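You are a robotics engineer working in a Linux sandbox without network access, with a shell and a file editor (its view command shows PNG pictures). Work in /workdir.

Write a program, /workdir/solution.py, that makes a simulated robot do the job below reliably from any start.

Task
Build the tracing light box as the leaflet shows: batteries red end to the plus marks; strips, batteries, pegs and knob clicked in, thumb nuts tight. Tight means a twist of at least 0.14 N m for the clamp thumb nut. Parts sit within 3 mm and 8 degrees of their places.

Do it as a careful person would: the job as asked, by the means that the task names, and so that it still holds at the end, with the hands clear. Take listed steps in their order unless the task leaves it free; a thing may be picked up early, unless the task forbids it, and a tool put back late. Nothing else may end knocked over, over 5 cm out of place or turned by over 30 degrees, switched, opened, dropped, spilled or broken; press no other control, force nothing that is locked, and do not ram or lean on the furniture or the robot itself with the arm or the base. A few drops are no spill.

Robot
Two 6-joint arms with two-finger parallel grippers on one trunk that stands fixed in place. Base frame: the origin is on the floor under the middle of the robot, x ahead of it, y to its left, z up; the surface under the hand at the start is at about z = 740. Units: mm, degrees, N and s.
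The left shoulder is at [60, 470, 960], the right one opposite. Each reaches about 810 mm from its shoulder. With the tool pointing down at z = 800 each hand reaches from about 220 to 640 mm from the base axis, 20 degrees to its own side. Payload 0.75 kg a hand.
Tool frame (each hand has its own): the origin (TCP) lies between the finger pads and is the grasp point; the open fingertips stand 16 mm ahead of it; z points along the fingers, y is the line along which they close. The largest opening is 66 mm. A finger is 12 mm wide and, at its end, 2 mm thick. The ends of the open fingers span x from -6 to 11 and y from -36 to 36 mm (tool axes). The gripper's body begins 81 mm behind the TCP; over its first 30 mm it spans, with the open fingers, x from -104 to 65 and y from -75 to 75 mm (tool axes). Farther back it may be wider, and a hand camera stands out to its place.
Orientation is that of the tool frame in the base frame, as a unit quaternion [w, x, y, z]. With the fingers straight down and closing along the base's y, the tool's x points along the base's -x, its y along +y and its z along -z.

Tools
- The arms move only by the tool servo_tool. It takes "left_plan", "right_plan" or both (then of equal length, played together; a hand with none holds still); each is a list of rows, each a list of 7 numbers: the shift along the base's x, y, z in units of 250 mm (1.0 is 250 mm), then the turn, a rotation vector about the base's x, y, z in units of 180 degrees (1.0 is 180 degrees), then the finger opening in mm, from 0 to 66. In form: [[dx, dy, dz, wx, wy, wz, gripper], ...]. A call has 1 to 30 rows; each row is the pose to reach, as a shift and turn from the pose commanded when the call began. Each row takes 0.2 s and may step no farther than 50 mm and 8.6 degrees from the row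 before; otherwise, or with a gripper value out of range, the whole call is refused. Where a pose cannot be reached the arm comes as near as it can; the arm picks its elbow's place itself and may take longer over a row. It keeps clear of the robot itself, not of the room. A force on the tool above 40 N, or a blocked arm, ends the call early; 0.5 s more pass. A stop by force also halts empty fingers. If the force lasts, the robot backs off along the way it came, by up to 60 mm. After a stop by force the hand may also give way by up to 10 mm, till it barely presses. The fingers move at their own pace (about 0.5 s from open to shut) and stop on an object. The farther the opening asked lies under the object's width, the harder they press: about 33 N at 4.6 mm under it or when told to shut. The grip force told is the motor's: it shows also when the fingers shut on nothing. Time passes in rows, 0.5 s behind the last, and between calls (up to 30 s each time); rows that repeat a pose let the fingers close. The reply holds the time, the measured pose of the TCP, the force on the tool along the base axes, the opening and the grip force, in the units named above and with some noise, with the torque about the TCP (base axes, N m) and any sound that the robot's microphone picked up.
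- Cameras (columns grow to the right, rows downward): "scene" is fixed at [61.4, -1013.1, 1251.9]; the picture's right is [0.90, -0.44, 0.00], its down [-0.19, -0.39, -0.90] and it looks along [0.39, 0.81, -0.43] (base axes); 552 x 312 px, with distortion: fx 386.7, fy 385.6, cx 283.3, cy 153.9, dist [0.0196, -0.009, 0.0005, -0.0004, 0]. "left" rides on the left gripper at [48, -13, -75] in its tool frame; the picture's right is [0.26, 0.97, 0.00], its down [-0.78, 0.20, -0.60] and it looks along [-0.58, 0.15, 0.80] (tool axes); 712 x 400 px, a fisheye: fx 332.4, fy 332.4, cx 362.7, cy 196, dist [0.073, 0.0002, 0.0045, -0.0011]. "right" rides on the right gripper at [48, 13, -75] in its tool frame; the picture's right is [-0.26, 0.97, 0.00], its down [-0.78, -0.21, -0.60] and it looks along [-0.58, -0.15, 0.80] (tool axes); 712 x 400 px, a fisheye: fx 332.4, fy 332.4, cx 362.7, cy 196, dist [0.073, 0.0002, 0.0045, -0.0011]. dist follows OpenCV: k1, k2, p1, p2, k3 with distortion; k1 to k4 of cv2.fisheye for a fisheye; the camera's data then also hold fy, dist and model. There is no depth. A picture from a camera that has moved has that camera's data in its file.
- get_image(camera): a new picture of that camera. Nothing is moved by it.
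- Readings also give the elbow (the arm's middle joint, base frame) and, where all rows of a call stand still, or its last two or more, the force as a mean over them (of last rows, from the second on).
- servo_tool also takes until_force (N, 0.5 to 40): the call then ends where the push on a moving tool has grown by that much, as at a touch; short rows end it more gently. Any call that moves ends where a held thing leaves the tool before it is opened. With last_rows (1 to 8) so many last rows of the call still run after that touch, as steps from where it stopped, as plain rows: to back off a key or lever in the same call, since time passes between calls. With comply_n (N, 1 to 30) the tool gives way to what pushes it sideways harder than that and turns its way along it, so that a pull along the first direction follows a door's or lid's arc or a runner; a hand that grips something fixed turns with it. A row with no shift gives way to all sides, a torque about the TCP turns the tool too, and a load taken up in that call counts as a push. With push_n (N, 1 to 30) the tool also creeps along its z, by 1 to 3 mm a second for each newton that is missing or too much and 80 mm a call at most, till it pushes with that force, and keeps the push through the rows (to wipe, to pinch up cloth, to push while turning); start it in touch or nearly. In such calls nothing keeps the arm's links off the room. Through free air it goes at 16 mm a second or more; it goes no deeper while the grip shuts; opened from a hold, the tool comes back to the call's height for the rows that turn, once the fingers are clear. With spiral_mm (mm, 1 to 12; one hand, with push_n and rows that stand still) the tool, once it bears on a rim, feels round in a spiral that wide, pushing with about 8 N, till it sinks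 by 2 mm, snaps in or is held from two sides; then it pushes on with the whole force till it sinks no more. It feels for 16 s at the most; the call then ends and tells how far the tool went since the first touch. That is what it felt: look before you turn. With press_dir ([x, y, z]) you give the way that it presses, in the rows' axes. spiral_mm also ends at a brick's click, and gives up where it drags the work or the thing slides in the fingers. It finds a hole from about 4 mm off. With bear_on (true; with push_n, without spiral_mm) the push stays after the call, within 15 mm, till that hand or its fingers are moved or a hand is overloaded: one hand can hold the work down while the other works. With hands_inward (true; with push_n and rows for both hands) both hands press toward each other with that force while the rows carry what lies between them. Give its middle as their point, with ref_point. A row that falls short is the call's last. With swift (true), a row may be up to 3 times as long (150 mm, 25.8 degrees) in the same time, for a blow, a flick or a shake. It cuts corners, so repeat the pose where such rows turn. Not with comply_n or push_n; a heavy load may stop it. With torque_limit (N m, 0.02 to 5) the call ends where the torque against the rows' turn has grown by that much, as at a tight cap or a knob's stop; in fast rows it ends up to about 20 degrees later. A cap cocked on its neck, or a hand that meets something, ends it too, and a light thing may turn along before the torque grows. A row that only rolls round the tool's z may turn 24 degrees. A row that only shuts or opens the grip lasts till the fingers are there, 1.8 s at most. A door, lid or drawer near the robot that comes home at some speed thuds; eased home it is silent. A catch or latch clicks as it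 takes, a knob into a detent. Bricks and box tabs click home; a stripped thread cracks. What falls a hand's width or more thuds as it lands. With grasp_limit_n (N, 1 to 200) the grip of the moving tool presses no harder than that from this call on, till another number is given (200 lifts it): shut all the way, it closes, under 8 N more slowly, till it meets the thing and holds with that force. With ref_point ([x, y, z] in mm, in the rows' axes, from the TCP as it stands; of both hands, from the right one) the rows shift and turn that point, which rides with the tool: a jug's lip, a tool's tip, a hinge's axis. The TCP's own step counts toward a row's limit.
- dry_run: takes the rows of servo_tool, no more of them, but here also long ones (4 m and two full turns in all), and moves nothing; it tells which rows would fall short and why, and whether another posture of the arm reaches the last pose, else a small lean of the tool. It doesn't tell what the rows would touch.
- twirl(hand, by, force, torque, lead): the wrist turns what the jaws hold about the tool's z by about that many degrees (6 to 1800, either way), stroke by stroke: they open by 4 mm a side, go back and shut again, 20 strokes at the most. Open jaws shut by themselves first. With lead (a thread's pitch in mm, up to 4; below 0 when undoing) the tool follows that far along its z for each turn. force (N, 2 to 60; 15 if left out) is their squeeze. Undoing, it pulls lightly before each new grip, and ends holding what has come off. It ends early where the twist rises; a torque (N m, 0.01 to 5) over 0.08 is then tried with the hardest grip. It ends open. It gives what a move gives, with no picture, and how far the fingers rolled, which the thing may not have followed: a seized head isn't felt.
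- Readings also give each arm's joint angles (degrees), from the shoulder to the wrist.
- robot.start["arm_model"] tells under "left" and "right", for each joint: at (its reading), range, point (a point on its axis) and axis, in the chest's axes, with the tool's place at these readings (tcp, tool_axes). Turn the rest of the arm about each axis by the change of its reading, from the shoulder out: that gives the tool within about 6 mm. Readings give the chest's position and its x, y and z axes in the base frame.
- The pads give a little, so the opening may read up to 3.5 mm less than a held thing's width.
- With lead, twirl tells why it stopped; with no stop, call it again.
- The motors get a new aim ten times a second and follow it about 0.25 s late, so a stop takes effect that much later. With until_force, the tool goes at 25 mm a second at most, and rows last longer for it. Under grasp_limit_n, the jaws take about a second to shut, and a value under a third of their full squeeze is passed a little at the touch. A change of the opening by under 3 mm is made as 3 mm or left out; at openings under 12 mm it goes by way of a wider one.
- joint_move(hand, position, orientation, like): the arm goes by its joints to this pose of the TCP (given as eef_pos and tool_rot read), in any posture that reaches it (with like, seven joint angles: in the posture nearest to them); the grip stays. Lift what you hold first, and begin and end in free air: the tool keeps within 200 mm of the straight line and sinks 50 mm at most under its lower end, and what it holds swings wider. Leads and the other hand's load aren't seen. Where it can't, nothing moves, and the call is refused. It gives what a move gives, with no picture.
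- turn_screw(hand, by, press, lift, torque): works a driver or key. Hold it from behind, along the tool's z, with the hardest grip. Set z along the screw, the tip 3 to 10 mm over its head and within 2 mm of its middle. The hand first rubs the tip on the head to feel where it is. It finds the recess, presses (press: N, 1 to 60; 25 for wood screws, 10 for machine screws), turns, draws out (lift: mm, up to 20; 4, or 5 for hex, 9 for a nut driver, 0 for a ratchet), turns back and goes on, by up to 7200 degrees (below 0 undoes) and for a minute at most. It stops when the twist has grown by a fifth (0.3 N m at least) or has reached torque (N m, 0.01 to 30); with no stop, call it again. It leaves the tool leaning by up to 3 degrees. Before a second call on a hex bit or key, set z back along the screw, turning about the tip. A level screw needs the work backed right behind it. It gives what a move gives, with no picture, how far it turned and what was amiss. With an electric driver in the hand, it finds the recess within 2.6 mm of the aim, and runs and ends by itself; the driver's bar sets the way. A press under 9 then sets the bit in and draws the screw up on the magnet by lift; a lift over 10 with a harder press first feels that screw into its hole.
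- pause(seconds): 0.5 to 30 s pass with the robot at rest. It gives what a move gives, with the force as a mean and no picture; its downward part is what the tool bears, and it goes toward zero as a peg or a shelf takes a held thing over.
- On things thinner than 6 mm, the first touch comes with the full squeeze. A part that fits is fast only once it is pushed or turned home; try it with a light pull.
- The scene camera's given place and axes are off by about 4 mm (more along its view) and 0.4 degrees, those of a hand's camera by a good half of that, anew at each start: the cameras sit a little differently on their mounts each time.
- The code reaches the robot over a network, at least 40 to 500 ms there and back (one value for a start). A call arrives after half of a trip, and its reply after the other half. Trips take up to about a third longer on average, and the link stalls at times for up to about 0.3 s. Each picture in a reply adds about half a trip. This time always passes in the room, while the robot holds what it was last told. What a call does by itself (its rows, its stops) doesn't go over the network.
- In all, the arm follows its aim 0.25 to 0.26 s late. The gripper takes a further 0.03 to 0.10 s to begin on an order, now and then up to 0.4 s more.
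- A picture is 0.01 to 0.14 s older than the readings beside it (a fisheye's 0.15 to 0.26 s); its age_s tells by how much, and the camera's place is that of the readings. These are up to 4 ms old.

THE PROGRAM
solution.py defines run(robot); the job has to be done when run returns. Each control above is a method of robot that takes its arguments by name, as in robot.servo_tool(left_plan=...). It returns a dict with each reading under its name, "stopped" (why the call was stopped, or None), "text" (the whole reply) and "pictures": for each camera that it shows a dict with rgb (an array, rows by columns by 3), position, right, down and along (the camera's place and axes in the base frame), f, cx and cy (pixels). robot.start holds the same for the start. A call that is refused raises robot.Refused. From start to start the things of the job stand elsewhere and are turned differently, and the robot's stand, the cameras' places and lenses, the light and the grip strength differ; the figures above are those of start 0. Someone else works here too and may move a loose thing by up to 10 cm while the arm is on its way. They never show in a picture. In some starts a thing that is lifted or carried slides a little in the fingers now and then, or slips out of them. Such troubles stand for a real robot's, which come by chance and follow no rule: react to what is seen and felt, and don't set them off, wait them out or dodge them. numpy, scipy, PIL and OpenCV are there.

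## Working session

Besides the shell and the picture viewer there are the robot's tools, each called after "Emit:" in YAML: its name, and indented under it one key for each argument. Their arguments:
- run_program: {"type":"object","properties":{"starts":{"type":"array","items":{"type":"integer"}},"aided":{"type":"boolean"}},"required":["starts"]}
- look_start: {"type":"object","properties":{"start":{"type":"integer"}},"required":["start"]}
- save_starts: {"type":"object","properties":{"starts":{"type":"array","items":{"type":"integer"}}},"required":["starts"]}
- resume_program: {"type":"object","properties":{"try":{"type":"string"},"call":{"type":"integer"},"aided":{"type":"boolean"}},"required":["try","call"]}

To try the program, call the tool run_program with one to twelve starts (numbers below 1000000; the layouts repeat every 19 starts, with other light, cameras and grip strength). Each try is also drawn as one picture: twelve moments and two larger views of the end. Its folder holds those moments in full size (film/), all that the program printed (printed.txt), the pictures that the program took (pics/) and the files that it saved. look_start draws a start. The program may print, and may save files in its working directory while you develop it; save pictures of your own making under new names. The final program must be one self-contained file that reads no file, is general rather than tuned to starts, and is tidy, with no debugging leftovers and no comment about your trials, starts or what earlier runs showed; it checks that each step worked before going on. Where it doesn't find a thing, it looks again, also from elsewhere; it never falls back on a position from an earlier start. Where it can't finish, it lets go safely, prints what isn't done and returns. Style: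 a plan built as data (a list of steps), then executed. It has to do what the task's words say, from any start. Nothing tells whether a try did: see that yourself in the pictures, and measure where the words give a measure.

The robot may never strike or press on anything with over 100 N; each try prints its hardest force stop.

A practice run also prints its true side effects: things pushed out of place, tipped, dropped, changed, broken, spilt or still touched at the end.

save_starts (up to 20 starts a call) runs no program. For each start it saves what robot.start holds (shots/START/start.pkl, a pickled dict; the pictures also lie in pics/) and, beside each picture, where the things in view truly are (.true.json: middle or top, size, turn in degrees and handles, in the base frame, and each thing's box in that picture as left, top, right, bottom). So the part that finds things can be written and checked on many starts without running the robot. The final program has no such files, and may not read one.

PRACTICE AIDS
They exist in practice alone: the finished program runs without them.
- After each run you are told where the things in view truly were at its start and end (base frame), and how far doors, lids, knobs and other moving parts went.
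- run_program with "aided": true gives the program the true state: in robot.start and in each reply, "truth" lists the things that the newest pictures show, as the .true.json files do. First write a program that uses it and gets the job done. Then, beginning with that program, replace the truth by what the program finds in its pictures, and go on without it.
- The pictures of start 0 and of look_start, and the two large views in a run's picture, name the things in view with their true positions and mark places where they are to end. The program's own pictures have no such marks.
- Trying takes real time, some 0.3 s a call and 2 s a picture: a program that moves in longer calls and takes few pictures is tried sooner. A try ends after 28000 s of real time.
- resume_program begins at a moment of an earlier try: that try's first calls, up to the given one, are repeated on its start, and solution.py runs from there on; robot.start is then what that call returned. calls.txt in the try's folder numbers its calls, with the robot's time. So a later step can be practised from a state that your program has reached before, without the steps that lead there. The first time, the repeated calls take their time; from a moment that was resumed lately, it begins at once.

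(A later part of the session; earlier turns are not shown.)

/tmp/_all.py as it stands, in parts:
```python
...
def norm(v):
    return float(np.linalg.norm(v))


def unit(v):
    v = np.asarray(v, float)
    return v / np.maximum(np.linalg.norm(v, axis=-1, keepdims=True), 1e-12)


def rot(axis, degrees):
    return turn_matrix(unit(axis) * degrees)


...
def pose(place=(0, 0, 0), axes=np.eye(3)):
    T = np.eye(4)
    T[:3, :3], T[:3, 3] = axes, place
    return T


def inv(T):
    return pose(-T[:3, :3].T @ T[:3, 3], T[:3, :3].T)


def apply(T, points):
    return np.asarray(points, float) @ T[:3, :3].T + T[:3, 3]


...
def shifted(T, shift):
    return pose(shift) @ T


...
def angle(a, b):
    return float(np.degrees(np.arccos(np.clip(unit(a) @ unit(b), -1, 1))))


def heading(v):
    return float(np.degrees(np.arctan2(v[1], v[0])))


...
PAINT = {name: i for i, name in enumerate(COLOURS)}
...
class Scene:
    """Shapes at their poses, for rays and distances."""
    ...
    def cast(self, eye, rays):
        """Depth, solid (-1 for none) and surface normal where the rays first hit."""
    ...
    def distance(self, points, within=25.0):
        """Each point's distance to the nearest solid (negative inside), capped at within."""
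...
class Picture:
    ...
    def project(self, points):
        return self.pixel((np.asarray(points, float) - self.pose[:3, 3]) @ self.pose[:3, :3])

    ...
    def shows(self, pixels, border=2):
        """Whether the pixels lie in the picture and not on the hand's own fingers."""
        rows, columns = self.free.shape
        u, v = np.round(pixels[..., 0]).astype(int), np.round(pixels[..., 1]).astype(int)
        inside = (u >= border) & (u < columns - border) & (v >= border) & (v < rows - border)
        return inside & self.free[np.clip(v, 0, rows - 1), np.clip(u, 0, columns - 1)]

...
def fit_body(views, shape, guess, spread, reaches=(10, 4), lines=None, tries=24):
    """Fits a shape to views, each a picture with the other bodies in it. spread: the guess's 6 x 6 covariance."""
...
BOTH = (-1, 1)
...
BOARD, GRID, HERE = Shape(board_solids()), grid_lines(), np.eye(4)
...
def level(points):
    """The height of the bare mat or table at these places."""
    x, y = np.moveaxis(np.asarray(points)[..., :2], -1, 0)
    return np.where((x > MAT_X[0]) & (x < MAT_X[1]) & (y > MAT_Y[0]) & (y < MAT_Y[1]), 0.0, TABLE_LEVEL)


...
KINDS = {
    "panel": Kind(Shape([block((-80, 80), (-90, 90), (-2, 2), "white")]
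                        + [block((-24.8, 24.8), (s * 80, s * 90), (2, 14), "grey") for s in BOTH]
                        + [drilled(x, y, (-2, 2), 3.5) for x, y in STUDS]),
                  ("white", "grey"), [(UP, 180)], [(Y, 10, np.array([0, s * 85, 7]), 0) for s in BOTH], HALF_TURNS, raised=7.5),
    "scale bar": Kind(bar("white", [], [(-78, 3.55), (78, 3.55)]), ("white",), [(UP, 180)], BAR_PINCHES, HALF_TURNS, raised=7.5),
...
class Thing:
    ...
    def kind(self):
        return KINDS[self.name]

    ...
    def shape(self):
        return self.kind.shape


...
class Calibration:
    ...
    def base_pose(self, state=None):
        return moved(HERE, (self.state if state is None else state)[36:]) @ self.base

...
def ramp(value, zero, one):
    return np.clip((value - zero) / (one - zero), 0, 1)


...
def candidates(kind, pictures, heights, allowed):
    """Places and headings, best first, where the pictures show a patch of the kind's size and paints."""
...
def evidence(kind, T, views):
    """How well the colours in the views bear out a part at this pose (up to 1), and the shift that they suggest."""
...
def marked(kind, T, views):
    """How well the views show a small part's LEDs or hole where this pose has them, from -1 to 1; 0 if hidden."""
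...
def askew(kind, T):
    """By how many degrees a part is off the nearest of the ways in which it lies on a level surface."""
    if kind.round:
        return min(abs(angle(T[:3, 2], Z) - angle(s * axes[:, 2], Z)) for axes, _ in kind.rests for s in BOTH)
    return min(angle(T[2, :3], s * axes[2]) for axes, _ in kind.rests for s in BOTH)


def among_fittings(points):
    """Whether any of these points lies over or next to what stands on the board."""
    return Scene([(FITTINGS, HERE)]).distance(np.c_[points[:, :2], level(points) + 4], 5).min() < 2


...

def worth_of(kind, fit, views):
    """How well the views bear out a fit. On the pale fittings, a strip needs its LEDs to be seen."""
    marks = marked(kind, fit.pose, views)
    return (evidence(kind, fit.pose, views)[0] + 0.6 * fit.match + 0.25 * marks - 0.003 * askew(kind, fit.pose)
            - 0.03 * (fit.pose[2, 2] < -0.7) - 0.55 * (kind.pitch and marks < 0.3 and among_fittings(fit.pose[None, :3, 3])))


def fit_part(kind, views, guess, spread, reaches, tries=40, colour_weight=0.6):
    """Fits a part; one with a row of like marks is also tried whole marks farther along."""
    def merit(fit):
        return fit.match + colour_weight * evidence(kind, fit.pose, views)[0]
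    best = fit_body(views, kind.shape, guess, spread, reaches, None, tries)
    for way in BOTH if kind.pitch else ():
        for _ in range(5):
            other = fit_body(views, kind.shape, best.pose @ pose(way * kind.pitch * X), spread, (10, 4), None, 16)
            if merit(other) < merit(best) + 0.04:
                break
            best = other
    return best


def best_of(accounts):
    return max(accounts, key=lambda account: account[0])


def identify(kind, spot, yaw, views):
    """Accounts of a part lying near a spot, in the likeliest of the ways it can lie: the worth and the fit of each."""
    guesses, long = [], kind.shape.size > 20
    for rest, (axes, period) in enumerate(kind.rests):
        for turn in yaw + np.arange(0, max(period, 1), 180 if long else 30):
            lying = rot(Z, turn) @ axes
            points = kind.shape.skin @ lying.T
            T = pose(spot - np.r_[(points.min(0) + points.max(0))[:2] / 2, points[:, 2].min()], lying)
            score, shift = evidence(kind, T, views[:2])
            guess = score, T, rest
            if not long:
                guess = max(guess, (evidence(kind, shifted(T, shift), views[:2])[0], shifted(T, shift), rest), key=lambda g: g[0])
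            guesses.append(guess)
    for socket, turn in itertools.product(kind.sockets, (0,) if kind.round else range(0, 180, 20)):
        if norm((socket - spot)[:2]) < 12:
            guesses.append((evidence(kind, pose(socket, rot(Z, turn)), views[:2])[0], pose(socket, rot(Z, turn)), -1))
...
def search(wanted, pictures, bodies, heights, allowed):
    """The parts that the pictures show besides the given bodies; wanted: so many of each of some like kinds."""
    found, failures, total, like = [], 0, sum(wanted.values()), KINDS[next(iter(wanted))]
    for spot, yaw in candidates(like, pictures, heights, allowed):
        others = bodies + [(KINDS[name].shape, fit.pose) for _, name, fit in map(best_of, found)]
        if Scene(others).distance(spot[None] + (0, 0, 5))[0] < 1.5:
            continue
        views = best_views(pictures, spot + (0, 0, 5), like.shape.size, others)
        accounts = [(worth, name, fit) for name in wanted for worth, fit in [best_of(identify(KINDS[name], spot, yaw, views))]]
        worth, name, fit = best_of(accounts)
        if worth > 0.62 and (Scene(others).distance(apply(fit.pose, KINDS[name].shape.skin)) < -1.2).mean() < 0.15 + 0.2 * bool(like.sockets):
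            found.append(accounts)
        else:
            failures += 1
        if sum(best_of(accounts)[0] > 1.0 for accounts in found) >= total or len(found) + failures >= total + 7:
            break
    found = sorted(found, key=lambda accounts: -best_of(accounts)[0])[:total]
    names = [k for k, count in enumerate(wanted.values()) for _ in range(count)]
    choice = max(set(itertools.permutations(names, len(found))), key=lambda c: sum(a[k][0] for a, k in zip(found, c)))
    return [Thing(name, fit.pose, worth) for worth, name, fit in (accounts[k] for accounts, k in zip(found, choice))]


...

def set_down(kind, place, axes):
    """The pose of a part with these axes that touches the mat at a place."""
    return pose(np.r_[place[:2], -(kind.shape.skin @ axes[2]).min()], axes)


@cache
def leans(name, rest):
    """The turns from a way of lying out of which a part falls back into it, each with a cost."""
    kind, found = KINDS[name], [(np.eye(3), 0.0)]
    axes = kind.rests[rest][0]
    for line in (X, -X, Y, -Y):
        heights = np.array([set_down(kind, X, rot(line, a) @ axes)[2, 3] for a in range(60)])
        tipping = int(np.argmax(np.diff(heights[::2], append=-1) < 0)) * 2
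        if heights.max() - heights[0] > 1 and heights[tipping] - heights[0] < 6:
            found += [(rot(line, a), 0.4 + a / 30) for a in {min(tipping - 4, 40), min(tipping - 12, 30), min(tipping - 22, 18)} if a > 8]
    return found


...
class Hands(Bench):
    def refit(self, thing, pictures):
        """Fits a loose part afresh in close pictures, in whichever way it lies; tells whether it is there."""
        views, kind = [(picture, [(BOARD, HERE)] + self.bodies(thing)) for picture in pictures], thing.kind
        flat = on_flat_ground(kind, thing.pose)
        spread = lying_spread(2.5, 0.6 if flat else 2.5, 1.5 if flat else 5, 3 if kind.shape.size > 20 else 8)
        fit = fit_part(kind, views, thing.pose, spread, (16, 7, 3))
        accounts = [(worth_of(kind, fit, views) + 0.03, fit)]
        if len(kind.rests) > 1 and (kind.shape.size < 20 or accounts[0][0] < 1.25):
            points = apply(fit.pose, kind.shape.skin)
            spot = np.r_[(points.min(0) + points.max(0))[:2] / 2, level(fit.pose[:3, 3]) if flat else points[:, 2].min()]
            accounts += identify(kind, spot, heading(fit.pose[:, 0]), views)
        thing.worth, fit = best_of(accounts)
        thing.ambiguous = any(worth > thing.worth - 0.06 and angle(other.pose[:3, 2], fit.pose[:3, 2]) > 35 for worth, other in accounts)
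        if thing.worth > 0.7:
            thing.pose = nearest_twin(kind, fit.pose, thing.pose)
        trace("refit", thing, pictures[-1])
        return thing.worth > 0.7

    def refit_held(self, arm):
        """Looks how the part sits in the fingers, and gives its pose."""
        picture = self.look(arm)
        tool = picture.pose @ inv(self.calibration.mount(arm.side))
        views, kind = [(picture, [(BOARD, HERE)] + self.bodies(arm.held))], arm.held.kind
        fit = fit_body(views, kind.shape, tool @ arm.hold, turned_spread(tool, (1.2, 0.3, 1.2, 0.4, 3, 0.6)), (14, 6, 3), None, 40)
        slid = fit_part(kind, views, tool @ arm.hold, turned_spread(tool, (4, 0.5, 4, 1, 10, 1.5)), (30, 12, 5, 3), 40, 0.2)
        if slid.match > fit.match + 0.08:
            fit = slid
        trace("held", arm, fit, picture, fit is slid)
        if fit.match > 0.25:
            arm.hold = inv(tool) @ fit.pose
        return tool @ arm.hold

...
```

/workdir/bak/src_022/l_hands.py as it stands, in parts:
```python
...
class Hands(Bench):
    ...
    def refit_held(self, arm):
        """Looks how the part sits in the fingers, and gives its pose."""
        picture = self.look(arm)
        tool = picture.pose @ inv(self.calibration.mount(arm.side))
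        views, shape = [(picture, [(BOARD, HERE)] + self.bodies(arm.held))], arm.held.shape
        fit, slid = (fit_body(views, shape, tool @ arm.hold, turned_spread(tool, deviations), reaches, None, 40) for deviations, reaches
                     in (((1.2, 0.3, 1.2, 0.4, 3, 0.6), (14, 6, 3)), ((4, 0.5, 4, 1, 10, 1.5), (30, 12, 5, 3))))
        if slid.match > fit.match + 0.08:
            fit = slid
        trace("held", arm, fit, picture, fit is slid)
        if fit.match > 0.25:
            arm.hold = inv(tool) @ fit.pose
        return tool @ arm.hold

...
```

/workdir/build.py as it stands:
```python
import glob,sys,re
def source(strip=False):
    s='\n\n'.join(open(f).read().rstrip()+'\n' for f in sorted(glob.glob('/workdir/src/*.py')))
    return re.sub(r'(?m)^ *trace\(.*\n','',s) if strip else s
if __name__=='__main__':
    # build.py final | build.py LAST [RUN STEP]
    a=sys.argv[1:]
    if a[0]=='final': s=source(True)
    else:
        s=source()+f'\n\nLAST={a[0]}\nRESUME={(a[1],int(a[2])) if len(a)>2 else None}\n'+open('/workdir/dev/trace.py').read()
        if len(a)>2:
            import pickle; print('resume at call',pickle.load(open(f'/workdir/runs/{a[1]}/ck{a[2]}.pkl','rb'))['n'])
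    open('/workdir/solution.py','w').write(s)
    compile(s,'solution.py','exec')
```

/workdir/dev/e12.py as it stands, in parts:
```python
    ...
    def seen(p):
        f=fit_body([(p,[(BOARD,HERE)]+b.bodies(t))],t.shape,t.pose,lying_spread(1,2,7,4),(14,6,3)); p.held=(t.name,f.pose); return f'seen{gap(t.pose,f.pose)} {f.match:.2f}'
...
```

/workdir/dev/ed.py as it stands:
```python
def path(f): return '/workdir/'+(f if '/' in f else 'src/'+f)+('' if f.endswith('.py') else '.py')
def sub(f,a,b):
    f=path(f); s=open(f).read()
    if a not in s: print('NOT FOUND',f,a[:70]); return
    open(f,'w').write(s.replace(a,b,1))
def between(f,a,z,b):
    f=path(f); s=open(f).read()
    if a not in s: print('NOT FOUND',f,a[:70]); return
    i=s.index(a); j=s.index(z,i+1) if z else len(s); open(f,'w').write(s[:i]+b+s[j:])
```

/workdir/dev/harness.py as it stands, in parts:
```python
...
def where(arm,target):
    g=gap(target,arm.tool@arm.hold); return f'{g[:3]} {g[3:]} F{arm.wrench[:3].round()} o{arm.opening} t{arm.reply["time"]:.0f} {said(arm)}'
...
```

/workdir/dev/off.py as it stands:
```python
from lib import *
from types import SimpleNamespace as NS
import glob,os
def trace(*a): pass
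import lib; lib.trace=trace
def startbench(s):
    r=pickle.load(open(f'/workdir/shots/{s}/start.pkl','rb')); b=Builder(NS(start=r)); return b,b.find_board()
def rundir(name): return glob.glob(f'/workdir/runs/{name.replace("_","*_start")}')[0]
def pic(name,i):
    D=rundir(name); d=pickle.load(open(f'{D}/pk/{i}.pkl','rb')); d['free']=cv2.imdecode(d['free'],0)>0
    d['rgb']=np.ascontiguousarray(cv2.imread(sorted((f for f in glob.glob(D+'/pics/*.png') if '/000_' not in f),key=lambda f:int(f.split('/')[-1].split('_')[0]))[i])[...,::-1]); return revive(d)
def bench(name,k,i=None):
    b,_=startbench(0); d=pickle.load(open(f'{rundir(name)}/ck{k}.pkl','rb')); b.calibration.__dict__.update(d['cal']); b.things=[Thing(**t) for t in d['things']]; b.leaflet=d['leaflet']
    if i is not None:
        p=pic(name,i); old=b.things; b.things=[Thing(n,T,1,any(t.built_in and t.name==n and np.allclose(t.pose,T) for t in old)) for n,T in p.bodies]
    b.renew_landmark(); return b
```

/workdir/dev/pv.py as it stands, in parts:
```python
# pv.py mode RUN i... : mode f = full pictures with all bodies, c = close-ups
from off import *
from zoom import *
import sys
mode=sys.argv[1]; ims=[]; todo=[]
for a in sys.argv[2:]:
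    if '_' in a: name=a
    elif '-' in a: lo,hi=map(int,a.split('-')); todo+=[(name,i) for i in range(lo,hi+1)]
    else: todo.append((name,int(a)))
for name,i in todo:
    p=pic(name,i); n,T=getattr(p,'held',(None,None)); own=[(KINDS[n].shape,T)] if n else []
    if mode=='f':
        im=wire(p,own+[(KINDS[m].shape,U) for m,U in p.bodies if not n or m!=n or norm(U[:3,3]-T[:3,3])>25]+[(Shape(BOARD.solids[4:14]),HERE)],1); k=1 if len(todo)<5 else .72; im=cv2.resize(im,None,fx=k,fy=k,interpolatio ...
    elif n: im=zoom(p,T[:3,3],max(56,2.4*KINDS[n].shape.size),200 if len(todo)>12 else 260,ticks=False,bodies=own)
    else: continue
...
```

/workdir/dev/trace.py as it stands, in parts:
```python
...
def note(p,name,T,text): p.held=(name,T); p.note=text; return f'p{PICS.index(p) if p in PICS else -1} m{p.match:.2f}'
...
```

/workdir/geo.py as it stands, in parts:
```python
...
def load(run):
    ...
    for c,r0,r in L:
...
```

View /workdir/v/a.png

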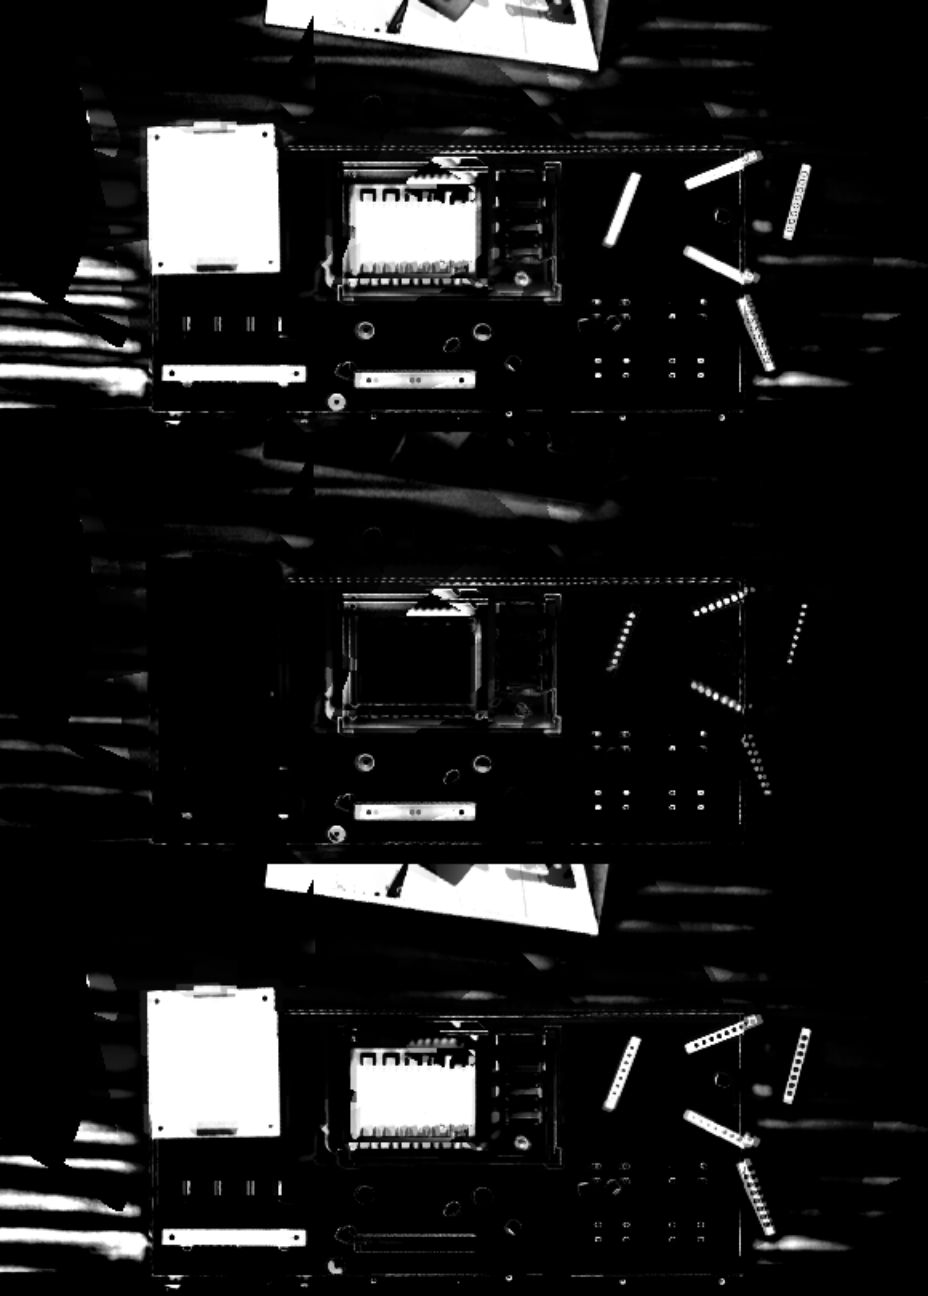

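```bash
cd /workdir && ./lg 023_27 6 10 | grep -E "=====|move|stock|TROUBLE" | cut -c1-140| tail -42; cat > /tmp/t2.py <<'E'
from off import *
np.set_printoptions(precision=1,suppress=True,linewidth=200)
b=bench('023_27',10)
print(inv(b.calibration.base_pose())[:3,3],b.leaflet[:3,3],heading(b.leaflet[:,0]))
for t in b.things:
    if not t.built_in: print(t.name,t.pose[:3,3],'h%.0f'%heading(t.pose[:,0]),'t%.0f'%angle(t.pose[:3,2],Z),'%.2f'%t.worth)
E
./py /tmp/t2.py; ./py dev/pv.py f 023_27 8 9 21 22
```

```text
348#169 ===== 6 click in LED strip 1
348#169 move strip [-48.7 -356.1 6.4] t4 w1.27 right c3.4 tilt7/5 w12 j25/25 tip[0.2 0. -2.5] LAY[-120. -49.] lean0
352#171 move strip [-48.8 -366.3 8.4] t2 w1.53 right c3.0 tilt2/0 w12 j25/25 tip[0. 0. -4.] LAY[-128. -97.] lean0
355#173 move strip [-50.7 -376.8 10.5] t7 w1.48 right c3.6 tilt15/10 w12 j25/25 tip[0.7 0. -3.9] LAY[-128. -97.] lean0
358#175 move strip [-45.5 -356.6 8.2] t11 w1.58 right c3.5 tilt13/5 w12 j25/25 tip[0.2 0. -2.5] LAY[-128. -97.] lean0
382#189 move strip [-127.5 -96.5 7.2] t5 w1.44 left c2.2 tilt17/15 w12 j25/25 tip[0.6 0. -2.4]
436#213 ===== 7 click in LED strip 2
436#213 move strip [28.7 -309.8 6.1] t5 w1.56 right c3.0 tilt5/0 w12 j25/25 tip[0. 0. -2.5] LAY[-120. -49.] lean0
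470#228 move strip [-119.2 -47.4 7.3] t5 w1.46 left c1.5 tilt12/10 w12 j25/25 tip[0.4 0. -2.5]
518#249 ===== 8 click in LED strip 3
518#249 move strip [97.9 -367. 5.9] t0 w1.29 right c4.2 tilt0/0 w12 j25/25 tip[0. 0. -2.5] LAY[-128. -97.] lean0
554#265 move strip [-126.6 -95.8 7.2] t5 w1.51 left c3.3 tilt21/20 w12 j25/25 tip[-0.3 0. -0.9]
606#288 ===== 9 click in LED strip 4
606#288 move strip [113.6 -488.4 -3.4] t5 w1.36 right c3.4 tilt5/0 w12 j25/25 tip[0. 0. -1.] LAY[-120. -49.] lean0
617#291 move strip [105.5 -506.5 -2.8] t11 w1.48 right c3.6 tilt11/0 w12 j25/25 tip[0. 0. -1.] LAY[-120. -49.] lean0
620#293 move strip [102.1 -515.5 -3.7] t9 w1.21 right c3.6 tilt9/0 w12 j25/25 tip[0. 0. -1.] LAY[-120. -49.] lean0
623#295 move strip [113.2 -487.4 -3.1] t14 w1.43 right c4.1 tilt15/5 w12 j25/25 tip[-0. 0. 0.5] LAY[-120. -49.] lean0
626#297 move strip [109.4 -497. -3.6] t11 w1.34 right c3.9 tilt12/5 w12 j25/25 tip[0.1 0. -1. ] LAY[-120. -49.] lean0
654#312 move strip [-119. -47.1 7.7] t3 w1.57 left c1.3 tilt7/5 w12 j25/25 tip[0.2 0. -2.5]
667#315 move strip [-117.4 -36.2 8.2] t1 w1.40 left c1.2 tilt1/0 w12 j25/25 tip[0. 0. -4.]
669#317 move strip [-118.8 -46.4 7.7] t3 w1.48 left c1.3 tilt5/5 w12 j25/25 tip[0.2 0. -2.5]
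672#319 move strip [-117.4 -36.2 8.4] t2 w1.41 left c1.2 tilt2/0 w12 j25/25 tip[0. 0. -4.]
674#321 TROUBLE the strip cannot be taken
677#323 move strip [-118.5 -46.6 7.8] t6 w1.61 left c1.3 tilt6/0 w12 j25/25 tip[0. 0. -4.]
723#344 ===== 10 click in LED strip 5
723#344 move strip [216.8 -265.5 -3.5] t88 w1.11 None
723#344 TROUBLE the strip cannot be taken
733#347 move strip [216.4 -265. -3.7] t88 w1.24 None
733#347 TROUBLE the strip cannot be taken
736#349 move strip [217. -264.7 -3.8] t88 w1.25 None
736#349 TROUBLE the strip cannot be taken
792#379 stock missing [] weak ['nut [-214.8 -54.8 8.7] t178 w0.92', 'flat peg [-209. 18.9 4.8] t96 w0.92']
792#379 move strip [216.1 -265.5 -2.7] t86 w1.11 None
792#379 TROUBLE the strip cannot be taken
796#381 move strip [216.5 -265.3 -3.1] t88 w1.24 None
796#381 TROUBLE the strip cannot be taken
799#383 move strip [215.2 -265.4 -3.1] t89 w1.21 None
799#383 TROUBLE the strip cannot be taken
862#415 stock missing [] weak ['nut [-214.8 -54.8 8.7] t178 w0.92', 'flat peg [-209. 18.9 4.8] t96 w0.92']
862#415 move strip [215.3 -265.4 -1.9] t86 w1.11 None
862#415 TROUBLE the strip cannot be taken
[471.2  47.3 748.7] [ 277.2 -131.5   -9.4] 6.587612700648779
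panel [ 10.7 225.3   9.2] h-0 t1 1.40
scale bar [-177.6  225.8   10.7] h0 t22 1.28
peg bar [-119.7  225.1   12. ] h-0 t1 1.34
strip [ 216.8 -265.5   -3.5] h95 t88 1.11
nut [-107.9   72.9    6.1] h0 t0 1.45
nut [-158.    61.1    6. ] h0 t1 1.43
nut [-150.8   -8.     6.1] h45 t0 1.39
nut [-214.8  -54.8    8.7] h-0 t178 0.92
round peg [-211.  -211.4    6. ] h123 t91 1.04
flat peg [-221.    48.2    4.5] h-70 t89 1.02
flat peg [-209.    18.9    4.8] h-110 t96 0.92
knob [-116.1 -173.7    7.5] h45 t0 1.25
```

View /workdir/v/a.png

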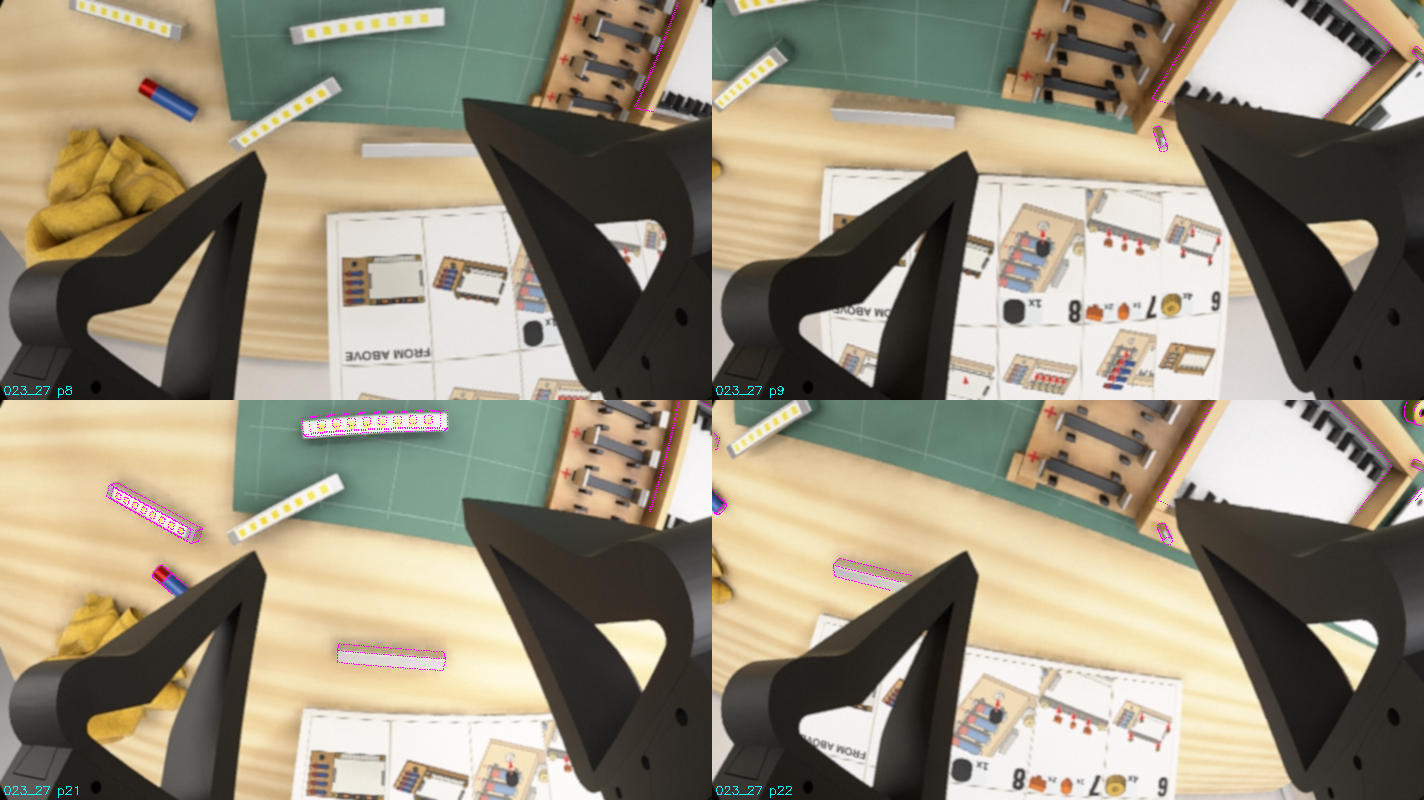

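```bash
cd /workdir && python - <<'E'
import json,glob,collections
for s in range(19):
    d={}
    for f in glob.glob(f'shots/{s}/pics/*.true.json'):
        j=json.load(open(f)); j=j if isinstance(j,list) else j.get('things',j)
        for t in j: d[t['name']]=t
    if s==0: print(list(d)); print(list(d.values())[0])
    kit=('strip','batter','nut','peg','knob','panel','bar','box','rack','mat')
    print(s,[(n,[round(v) for v in t.get('middle',t.get('top',[]))],[round(v) for v in t.get('size',[])]) for n,t in d.items() if not any(k in n for k in kit)])
E
```

```text
['diffuser panel', 'peg bar', 'scale bar', 'battery', 'led strip', 'clamp thumb nut']
{'name': 'diffuser panel', 'centre': [536.0, 243.0, 762.0], 'size': [180.0, 160.0, 16.0], 'yaw': -112.0, 'tilt': 7, 'foot_top_z': [740.0, 784.0], 'box': [386, 153, 531, 292]}
0 []
1 []
2 []
3 []
4 []
5 []
6 []
7 []
8 []
9 []
10 []
11 []
12 []
13 []
14 []
15 []
16 []
17 []
18 []
```

```bash
cd /workdir && python - <<'E'
import cv2,numpy as np
ims=[]
for s in range(19):
    im=cv2.imread(f'shots/{s}/pics/000_scene.png')[60:290,90:480].copy(); cv2.putText(im,str(s),(4,18),0,.6,(0,0,255),2); ims.append(im)
ims.append(ims[0]*0)
cv2.imwrite('v/a.png',np.vstack([np.hstack(ims[i:i+4]) for i in range(0,20,4)]))
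E
```

```text
(no output)
```

View /workdir/v/a.png

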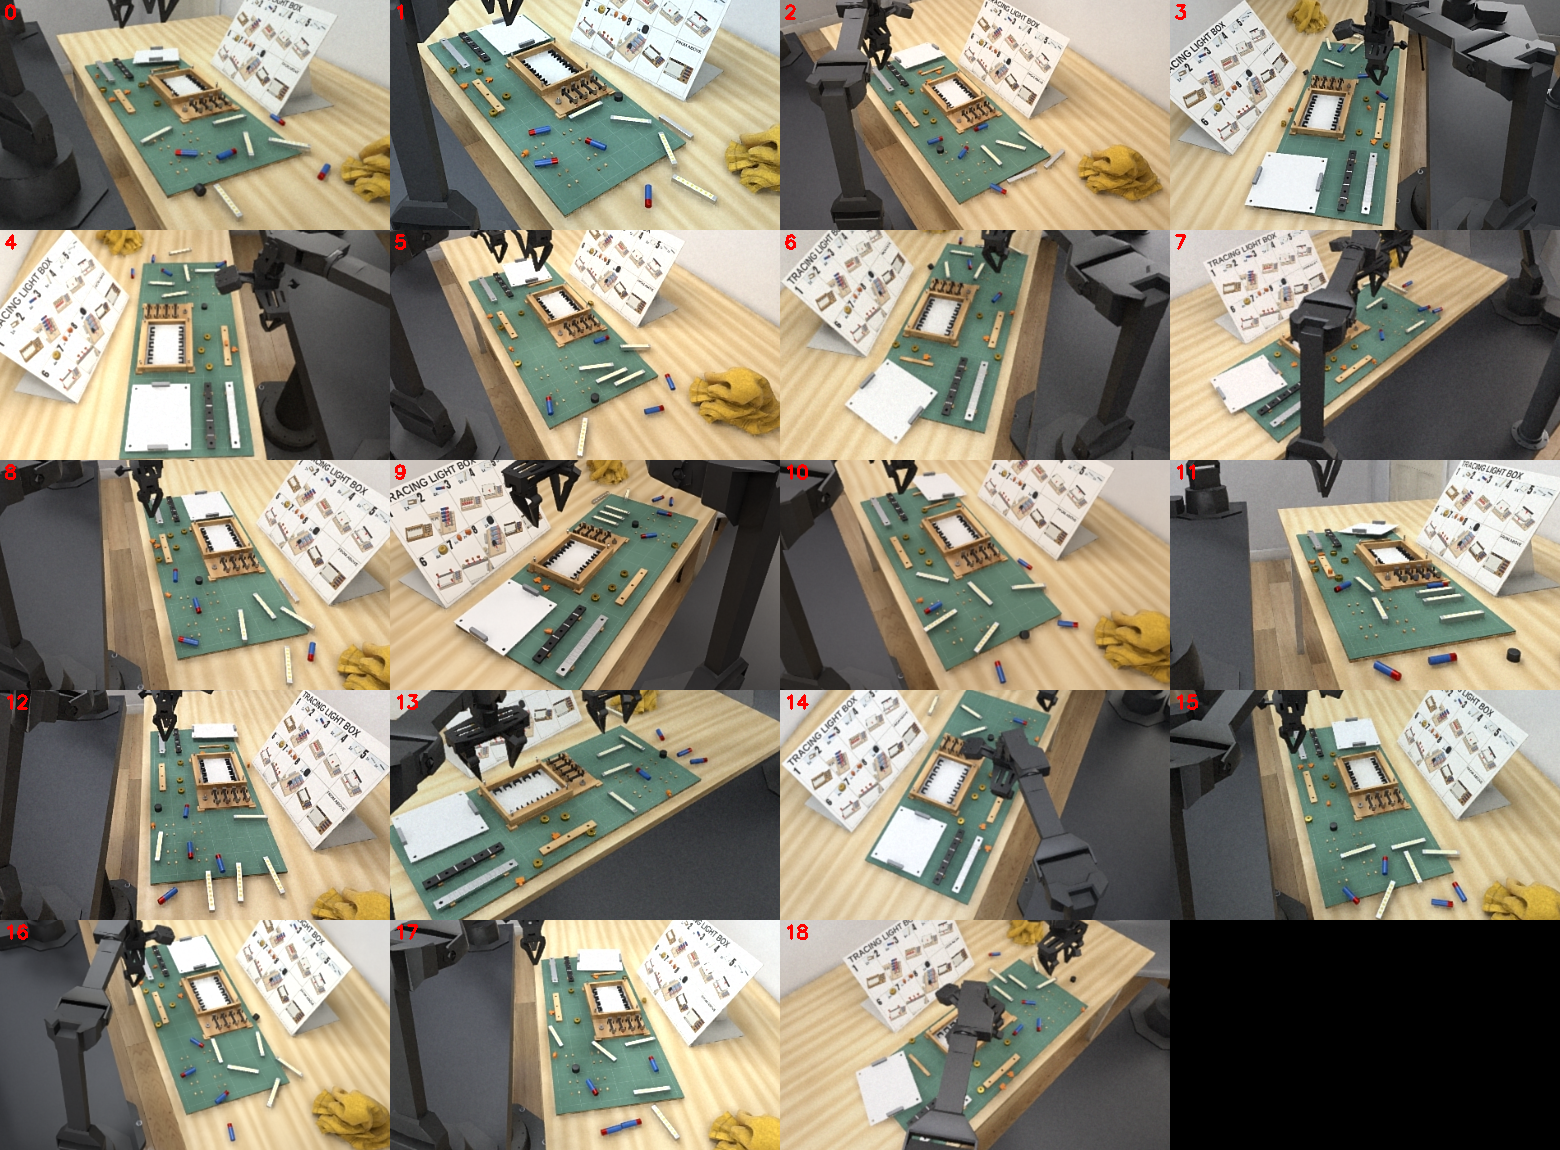

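```bash
cd /workdir && cp -r src bak/src_023 && cat > /tmp/e.py <<'E'
from ed import *
# ---- vision
between('i_find','def worth_of','def best_of','''def worth_of(kind, fit, views):
    """How well the views bear out a fit. Glare has no edges; on the pale fittings, a strip needs its LEDs to be seen."""
    marks = marked(kind, fit.pose, views)
    return (evidence(kind, fit.pose, views)[0] + 0.6 * fit.match + 0.25 * marks - 0.003 * askew(kind, fit.pose)
            - 0.03 * (fit.pose[2, 2] < -0.7) - 0.3 * ramp(fit.match, 0.12, 0.03)
            - 0.55 * (kind.pitch and marks < 0.3 and among_fittings(fit.pose[None, :3, 3])))


def led_slip(kind, T, views):
    """By how many whole LEDs a strip lies farther along than this pose has it; None if the views show no row of them."""
    leds = kind.shape.middle[kind.shape.paint == PAINT["led"]]
    places = np.arange(-5, len(leds) + 5)
    spots = leds[0] + kind.pitch * places[:, None] * X
    points = apply(T, np.vstack([spots + way * kind.pitch / 2 * X for way in (0, -1, 1)]))
    votes, lit = np.zeros(len(places)), False
    for picture, others in views:
        eye, pixels = picture.pose[:3, 3], picture.project(points)
        depth = Scene(others).cast(eye, unit(points - eye))[0]
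        sharp = unit(eye - points) @ T[:3, 2] * picture.focal[0] / np.linalg.norm(points - eye, axis=1)
        clear = (picture.shows(pixels) & (depth > np.linalg.norm(points - eye, axis=1) - 1.5) & (sharp > 0.3)).reshape(3, -1).all(0)
        colours = picture.colours(pixels).reshape(3, -1, 3) + 10
        blue = colours[..., 2] / colours[..., 1]
        contrast = np.where(clear, np.minimum(blue[1], blue[2]) - blue[0], 0)
        usual = np.sort(contrast)[-3]
        if usual > 0.06:
            votes, lit = votes + clear * np.clip(3 * contrast / usual - 1, -1, 1), True
    slips = np.arange(-5, 6)
    scores = [votes[(places >= slip) & (places < slip + len(leds))].sum() - 0.3 * abs(slip) for slip in slips]
    return slips[np.argmax(scores)] if lit else None


def fit_part(kind, views, guess, spread, reaches, tries=40):
    """Fits a part. A strip may seem to fit farther along itself, so its LEDs are counted, or else its ends sought."""
    def farther(fit, by):
        return fit_body(views, kind.shape, fit.pose @ pose(by * kind.pitch * X), spread, (8, 3), None, 12)

    def merit(fit):
        return fit.match + 0.6 * evidence(kind, fit.pose, views)[0]
    best = fit_body(views, kind.shape, guess, spread, reaches, None, tries)
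    slip = led_slip(kind, best.pose, views) if kind.pitch else 0
    if slip is not None:
        return farther(best, slip) if slip else best
    for way in BOTH:
        for _ in range(5):
            other = farther(best, way)
            if merit(other) < merit(best) + 0.04:
                break
            best = other
    return best


''')
sub('i_find','''def among_fittings(points):''','''def set_down(kind, place, axes):
    """The pose of a part with these axes that touches the mat at a place."""
    return pose(np.r_[place[:2], -(kind.shape.skin @ axes[2]).min()], axes)


def settled(kind, T):
    """The pose nearest to this one in which a part lies on the bare mat or table."""
    ups = np.array([T[:3, :3] @ (axes[2] @ twin) for axes, _ in kind.rests for twin in kind.twins])
    up = ups[ups[:, 2].argmax()]
    return shifted(set_down(kind, T[:3, 3], rot(np.cross(up, Z), angle(up, Z)) @ T[:3, :3]), level(T[:3, 3]) * Z)


def among_fittings(points):''')
between('j_plan','def set_down','@cache\ndef leans','')
sub('i_find','''    for spot, yaw in candidates(like, pictures, heights, allowed):
        others = bodies + [(KINDS[name].shape, fit.pose) for _, name, fit in map(best_of, found)]
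        if Scene(others).distance(spot[None] + (0, 0, 5))[0] < 1.5:
            continue''','''    for spot, yaw in candidates(like, pictures, heights, allowed):
        others = bodies + [(KINDS[name].shape, fit.pose) for _, name, fit in map(best_of, found)]
        if Scene(others).distance(spot + np.array([5 * Z, 11 * Z])).min() < 1.5:
            continue''')
sub('i_find','''        else:
            failures += 1
''','''        else:
            failures += 1 if fit.match > 0.1 else 0.25
''')
sub('l_hands','''        fit = fit_part(kind, views, thing.pose, spread, (16, 7, 3))
''','''        guess = settled(kind, thing.pose) if flat and askew(kind, thing.pose) < 15 else thing.pose
        fit = fit_part(kind, views, guess, spread, (16, 7, 3))
''')
sub('l_hands','''(30, 12, 5, 3), 40, 0.2)
        if slid.match > fit.match + 0.08:''','''(30, 12, 5, 3))
        if slid.match > fit.match + 0.08 or kind.pitch and slid.match > 0.3 and led_slip(kind, fit.pose, views):''')
E
./py /tmp/e.py; cat lib.py | head -20
cat > /tmp/t3.py <<'E'
from off import *
import glob,os,sys
np.set_printoptions(precision=1,suppress=True,linewidth=200)
k=KINDS['strip']
for run in sys.argv[1:]:
    D=rundir(run); out=[]; bad=0; n=0
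    for i in range(len(glob.glob(D+'/pk/*.pkl'))):
        d=pickle.load(open(f'{D}/pk/{i}.pkl','rb'))
        if d.get('held',(0,))[0]!='strip' or d['note'].startswith('insp'): continue
        p=pic(run,i); T=p.held[1]
        others=[(BOARD,HERE)]+[(KINDS[m].shape,U) for m,U in p.bodies if m!='strip' or abs((inv(T)@U)[1,3])>8 or norm((T-U)[:3,3])>40]
        r=[led_slip(k,T@pose(10*s*X),[(p,others)]) for s in (0,-1,1,-3,3)]
        n+=1
        if r!=[0,1,-1,3,-3]: out.append(f'p{i}{p.note[0]}t{angle(T[:3,2],Z):.0f}:'+(','.join(str(v) for v in r) if r[0] is not None else 'N'))
    print(run,n,' '.join(out))
E
./py /tmp/t3.py 023_45 023_22 023_27 023_24 023_38
```

```text
import sys; sys.path.insert(0,'/workdir')
import build,pickle,time
open('/tmp/_all.py','w').write(build.source())
exec(compile(build.source(),'/tmp/_all.py','exec'))
np.set_printoptions(precision=2,suppress=True,linewidth=170)
def save(f,im): cv2.imwrite(f,np.ascontiguousarray(im[...,::-1]))
def tile(ims,cols,f='/workdir/v/a.png'):
    h=max(i.shape[0] for i in ims);w=max(i.shape[1] for i in ims)
    W=np.zeros((h*((len(ims)+cols-1)//cols),w*cols,3),np.uint8)
    for k,i in enumerate(ims): W[k//cols*h:k//cols*h+i.shape[0],k%cols*w:k%cols*w+i.shape[1]]=i
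    save(f,W)
def wire(pic,bodies,k=2,crop=None,which=None,text=None,col=(255,0,255)):
    im=cv2.resize(pic.rgb,None,fx=k,fy=k,interpolation=cv2.INTER_CUBIC); sc=Scene(bodies); eye=pic.pose[:3,3]
    for n,(s,T) in enumerate(bodies):
        if which is not None and n not in which: continue
        so,u,t=s.edges(apply(inv(T),eye)); P=apply(T,s.points(so,u)); px=pic.project(P); ok=pic.shows(px); P=P[ok];px=px[ok]
        if not len(P): continue
        ok=sc.cast(eye,unit(P-eye))[0]>np.linalg.norm(P-eye,axis=1)-.6
        q=np.round((px[ok]+.5)*k-.5).astype(int); im[q[:,1],q[:,0]]=col
        if k>=3: im[q[:,1]+1,q[:,0]]=col; im[q[:,1],q[:,0]+1]=col
023_45 236 p62rt2:-1,0,-2,2,-4 p63rt6:-1,0,-2,2,-4 p64ht4:1,2,0,4,-2 p65ht6:1,2,0,4,-2 p66ht7:1,2,0,4,-2 p67ht4:1,2,0,4,-2 p68ht5:1,2,0,4,-2 p69ht4:1,2,0,4,-2 p70ht5:1,2,0,4,-2 p71ht4:1,2,0,4,-2 p72ht4:1,2,0,4,-2 p73ht5:1,2,0,4,-2 p74ht4:1,2,0,4,-2 p95rt86:N p96ht88:N p97rt88:N p98rt88:N p99ht37:N p100rt89:N p101rt89:N p102rt89:N p103ht90:N p104rt92:N p105rt93:N p106ht90:N p107rt91:N p108rt91:N p109ht90:N p110rt91:N p111rt88:N p112ht90:N p113rt90:N p114rt90:N p115ht90:N p116rt91:N p117rt90:N p118ht90:N p119rt90:N p120rt91:N p121ht90:N p122rt90:N p123rt88:N p124rt89:N p125ht90:N p126rt90:N p127rt90:N p128ht90:N p129rt90:N p130rt90:N p131ht90:N p132rt92:N p133rt92:N p134ht90:N p135rt90:N p136rt90:N p137ht90:N p138rt90:N p139rt91:N p140ht90:N p141rt90:N p142rt90:N p143ht90:N p144rt90:N p145rt90:N p146ht90:N p147rt91:N p148rt88:N p149ht90:N p150rt89:N p151rt88:0,0,0,2,-2 p152rt89:N p153ht90:N p154rt90:N p155rt91:N p156ht90:N p157rt90:N p158rt89:N p159ht90:N p160rt90:N p161rt89:N p162ht90:N p163rt89:N p164rt89:N p165ht90:N p166rt90:N p167rt88:N p168ht90:N p169rt89:N p170rt89:N p171ht90:N p172rt90:N p173rt91:N p174ht90:N p175rt90:N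 p176rt90:N p177rt86:N p178rt87:N p179ht38:N p180rt178:N p181rt179:N p182ht175:N p183rt179:N p184rt177:N p185ht177:N p186rt178:N p187rt177:N p188ht176:N p189rt177:N p190rt175:N p191ht176:N p192rt178:N p193rt177:N p194ht177:N p195rt179:N p196rt176:N p197ht176:N p198rt178:N p199rt175:N p200ht177:N p201rt178:N p202rt177:N p203ht177:N p204rt177:N p205rt176:N p219rt85:N p220ht87:N p221rt88:N p222rt89:N p223ht35:N p224rt89:N p225rt90:N p226ht90:N p227rt91:N p228rt90:N p229ht89:N p230rt90:N p231rt91:N p232ht90:N p233rt90:N p234rt90:N p235ht90:N p236rt89:N p237rt91:N p238ht90:N p239rt90:N p240rt90:N p241ht90:N p242rt90:N p243rt91:N p244ht90:N p245rt91:N p246rt91:N p247rt89:N p248ht90:N p249rt89:N p250rt90:N p251ht90:N p252rt92:N p253rt92:N p254ht90:N p255rt90:N p256rt89:N p257ht90:N p258rt91:N p259rt91:N p260ht90:N p261rt90:N p262rt91:N p263ht90:N p264rt90:N p265rt88:N p266ht90:N p267rt90:N p268rt89:N p269ht90:N p270rt88:N p271rt89:N p272ht90:N p273rt87:N p274rt87:N p275rt88:N p276ht37:N p277rt90:N p278rt90:N p279rt90:N p280ht90:N p281rt87:N p282rt88:N p283ht38:N p284rt90:N p285rt89:N p286rt88:N p287ht90:N p288rt90:N p289rt91:N p290ht90:N p291rt91:N p292rt90:N p293ht90:N p294rt89:N p295rt90:N p296ht90:N p297rt89:N p298rt89:N p299ht38:N p300rt90:N p301rt88:N p302rt88:N p303ht90:N p304rt91:N
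023_22 69 p57rt1:-1,0,-2,2,-4 p59rt3:-1,0,-2,2,-4 p61rt3:-1,0,-2,2,-4 p78rt2:-1,0,-2,2,-4 p80rt3:-1,0,-2,2,-4 p82rt3:-1,0,-2,2,-4 p84rt3:-1,0,-2,2,-4 p86rt3:-1,0,-2,2,-4 p88rt3:-1,0,-2,2,-4 p116rt90:N p117rt90:N p118rt89:N p119rt89:N p133rt91:N p134rt91:N p135rt90:N p136rt90:N p150rt179:N p151rt179:N p152rt179:N p153rt179:N p167rt177:N p168rt177:N p169rt90:N p170rt90:N p184rt178:N p185rt178:N p186rt90:N p187rt90:N p201rt4:N p202rt4:N p203rt4:N p204rt4:N
023_27 43 p41rt2:1,2,0,4,-2 p42rt7:2,3,1,5,-1 p48ht2:0,0,-1,1,-3 p49ht0:0,0,-1,1,-3 p55ht1:0,0,-1,2,-3 p56ht1:0,0,-1,2,-3 p62ht2:0,1,0,3,-2 p63ht1:0,1,0,3,-2 p65rt11:2,3,1,5,-1 p66rt9:3,4,2,5,0 p68rt11:1,2,0,4,-2 p69rt16:1,2,0,4,-2 p72rt1:-1,0,-2,2,-4 p74rt2:-1,0,-2,2,-4 p81rt88:N p82rt88:N p83rt89:N p97rt88:N p98rt89:N p99rt89:N p100rt90:N
023_24 20 p58rt12:2,3,1,5,-1
023_38 15 
```

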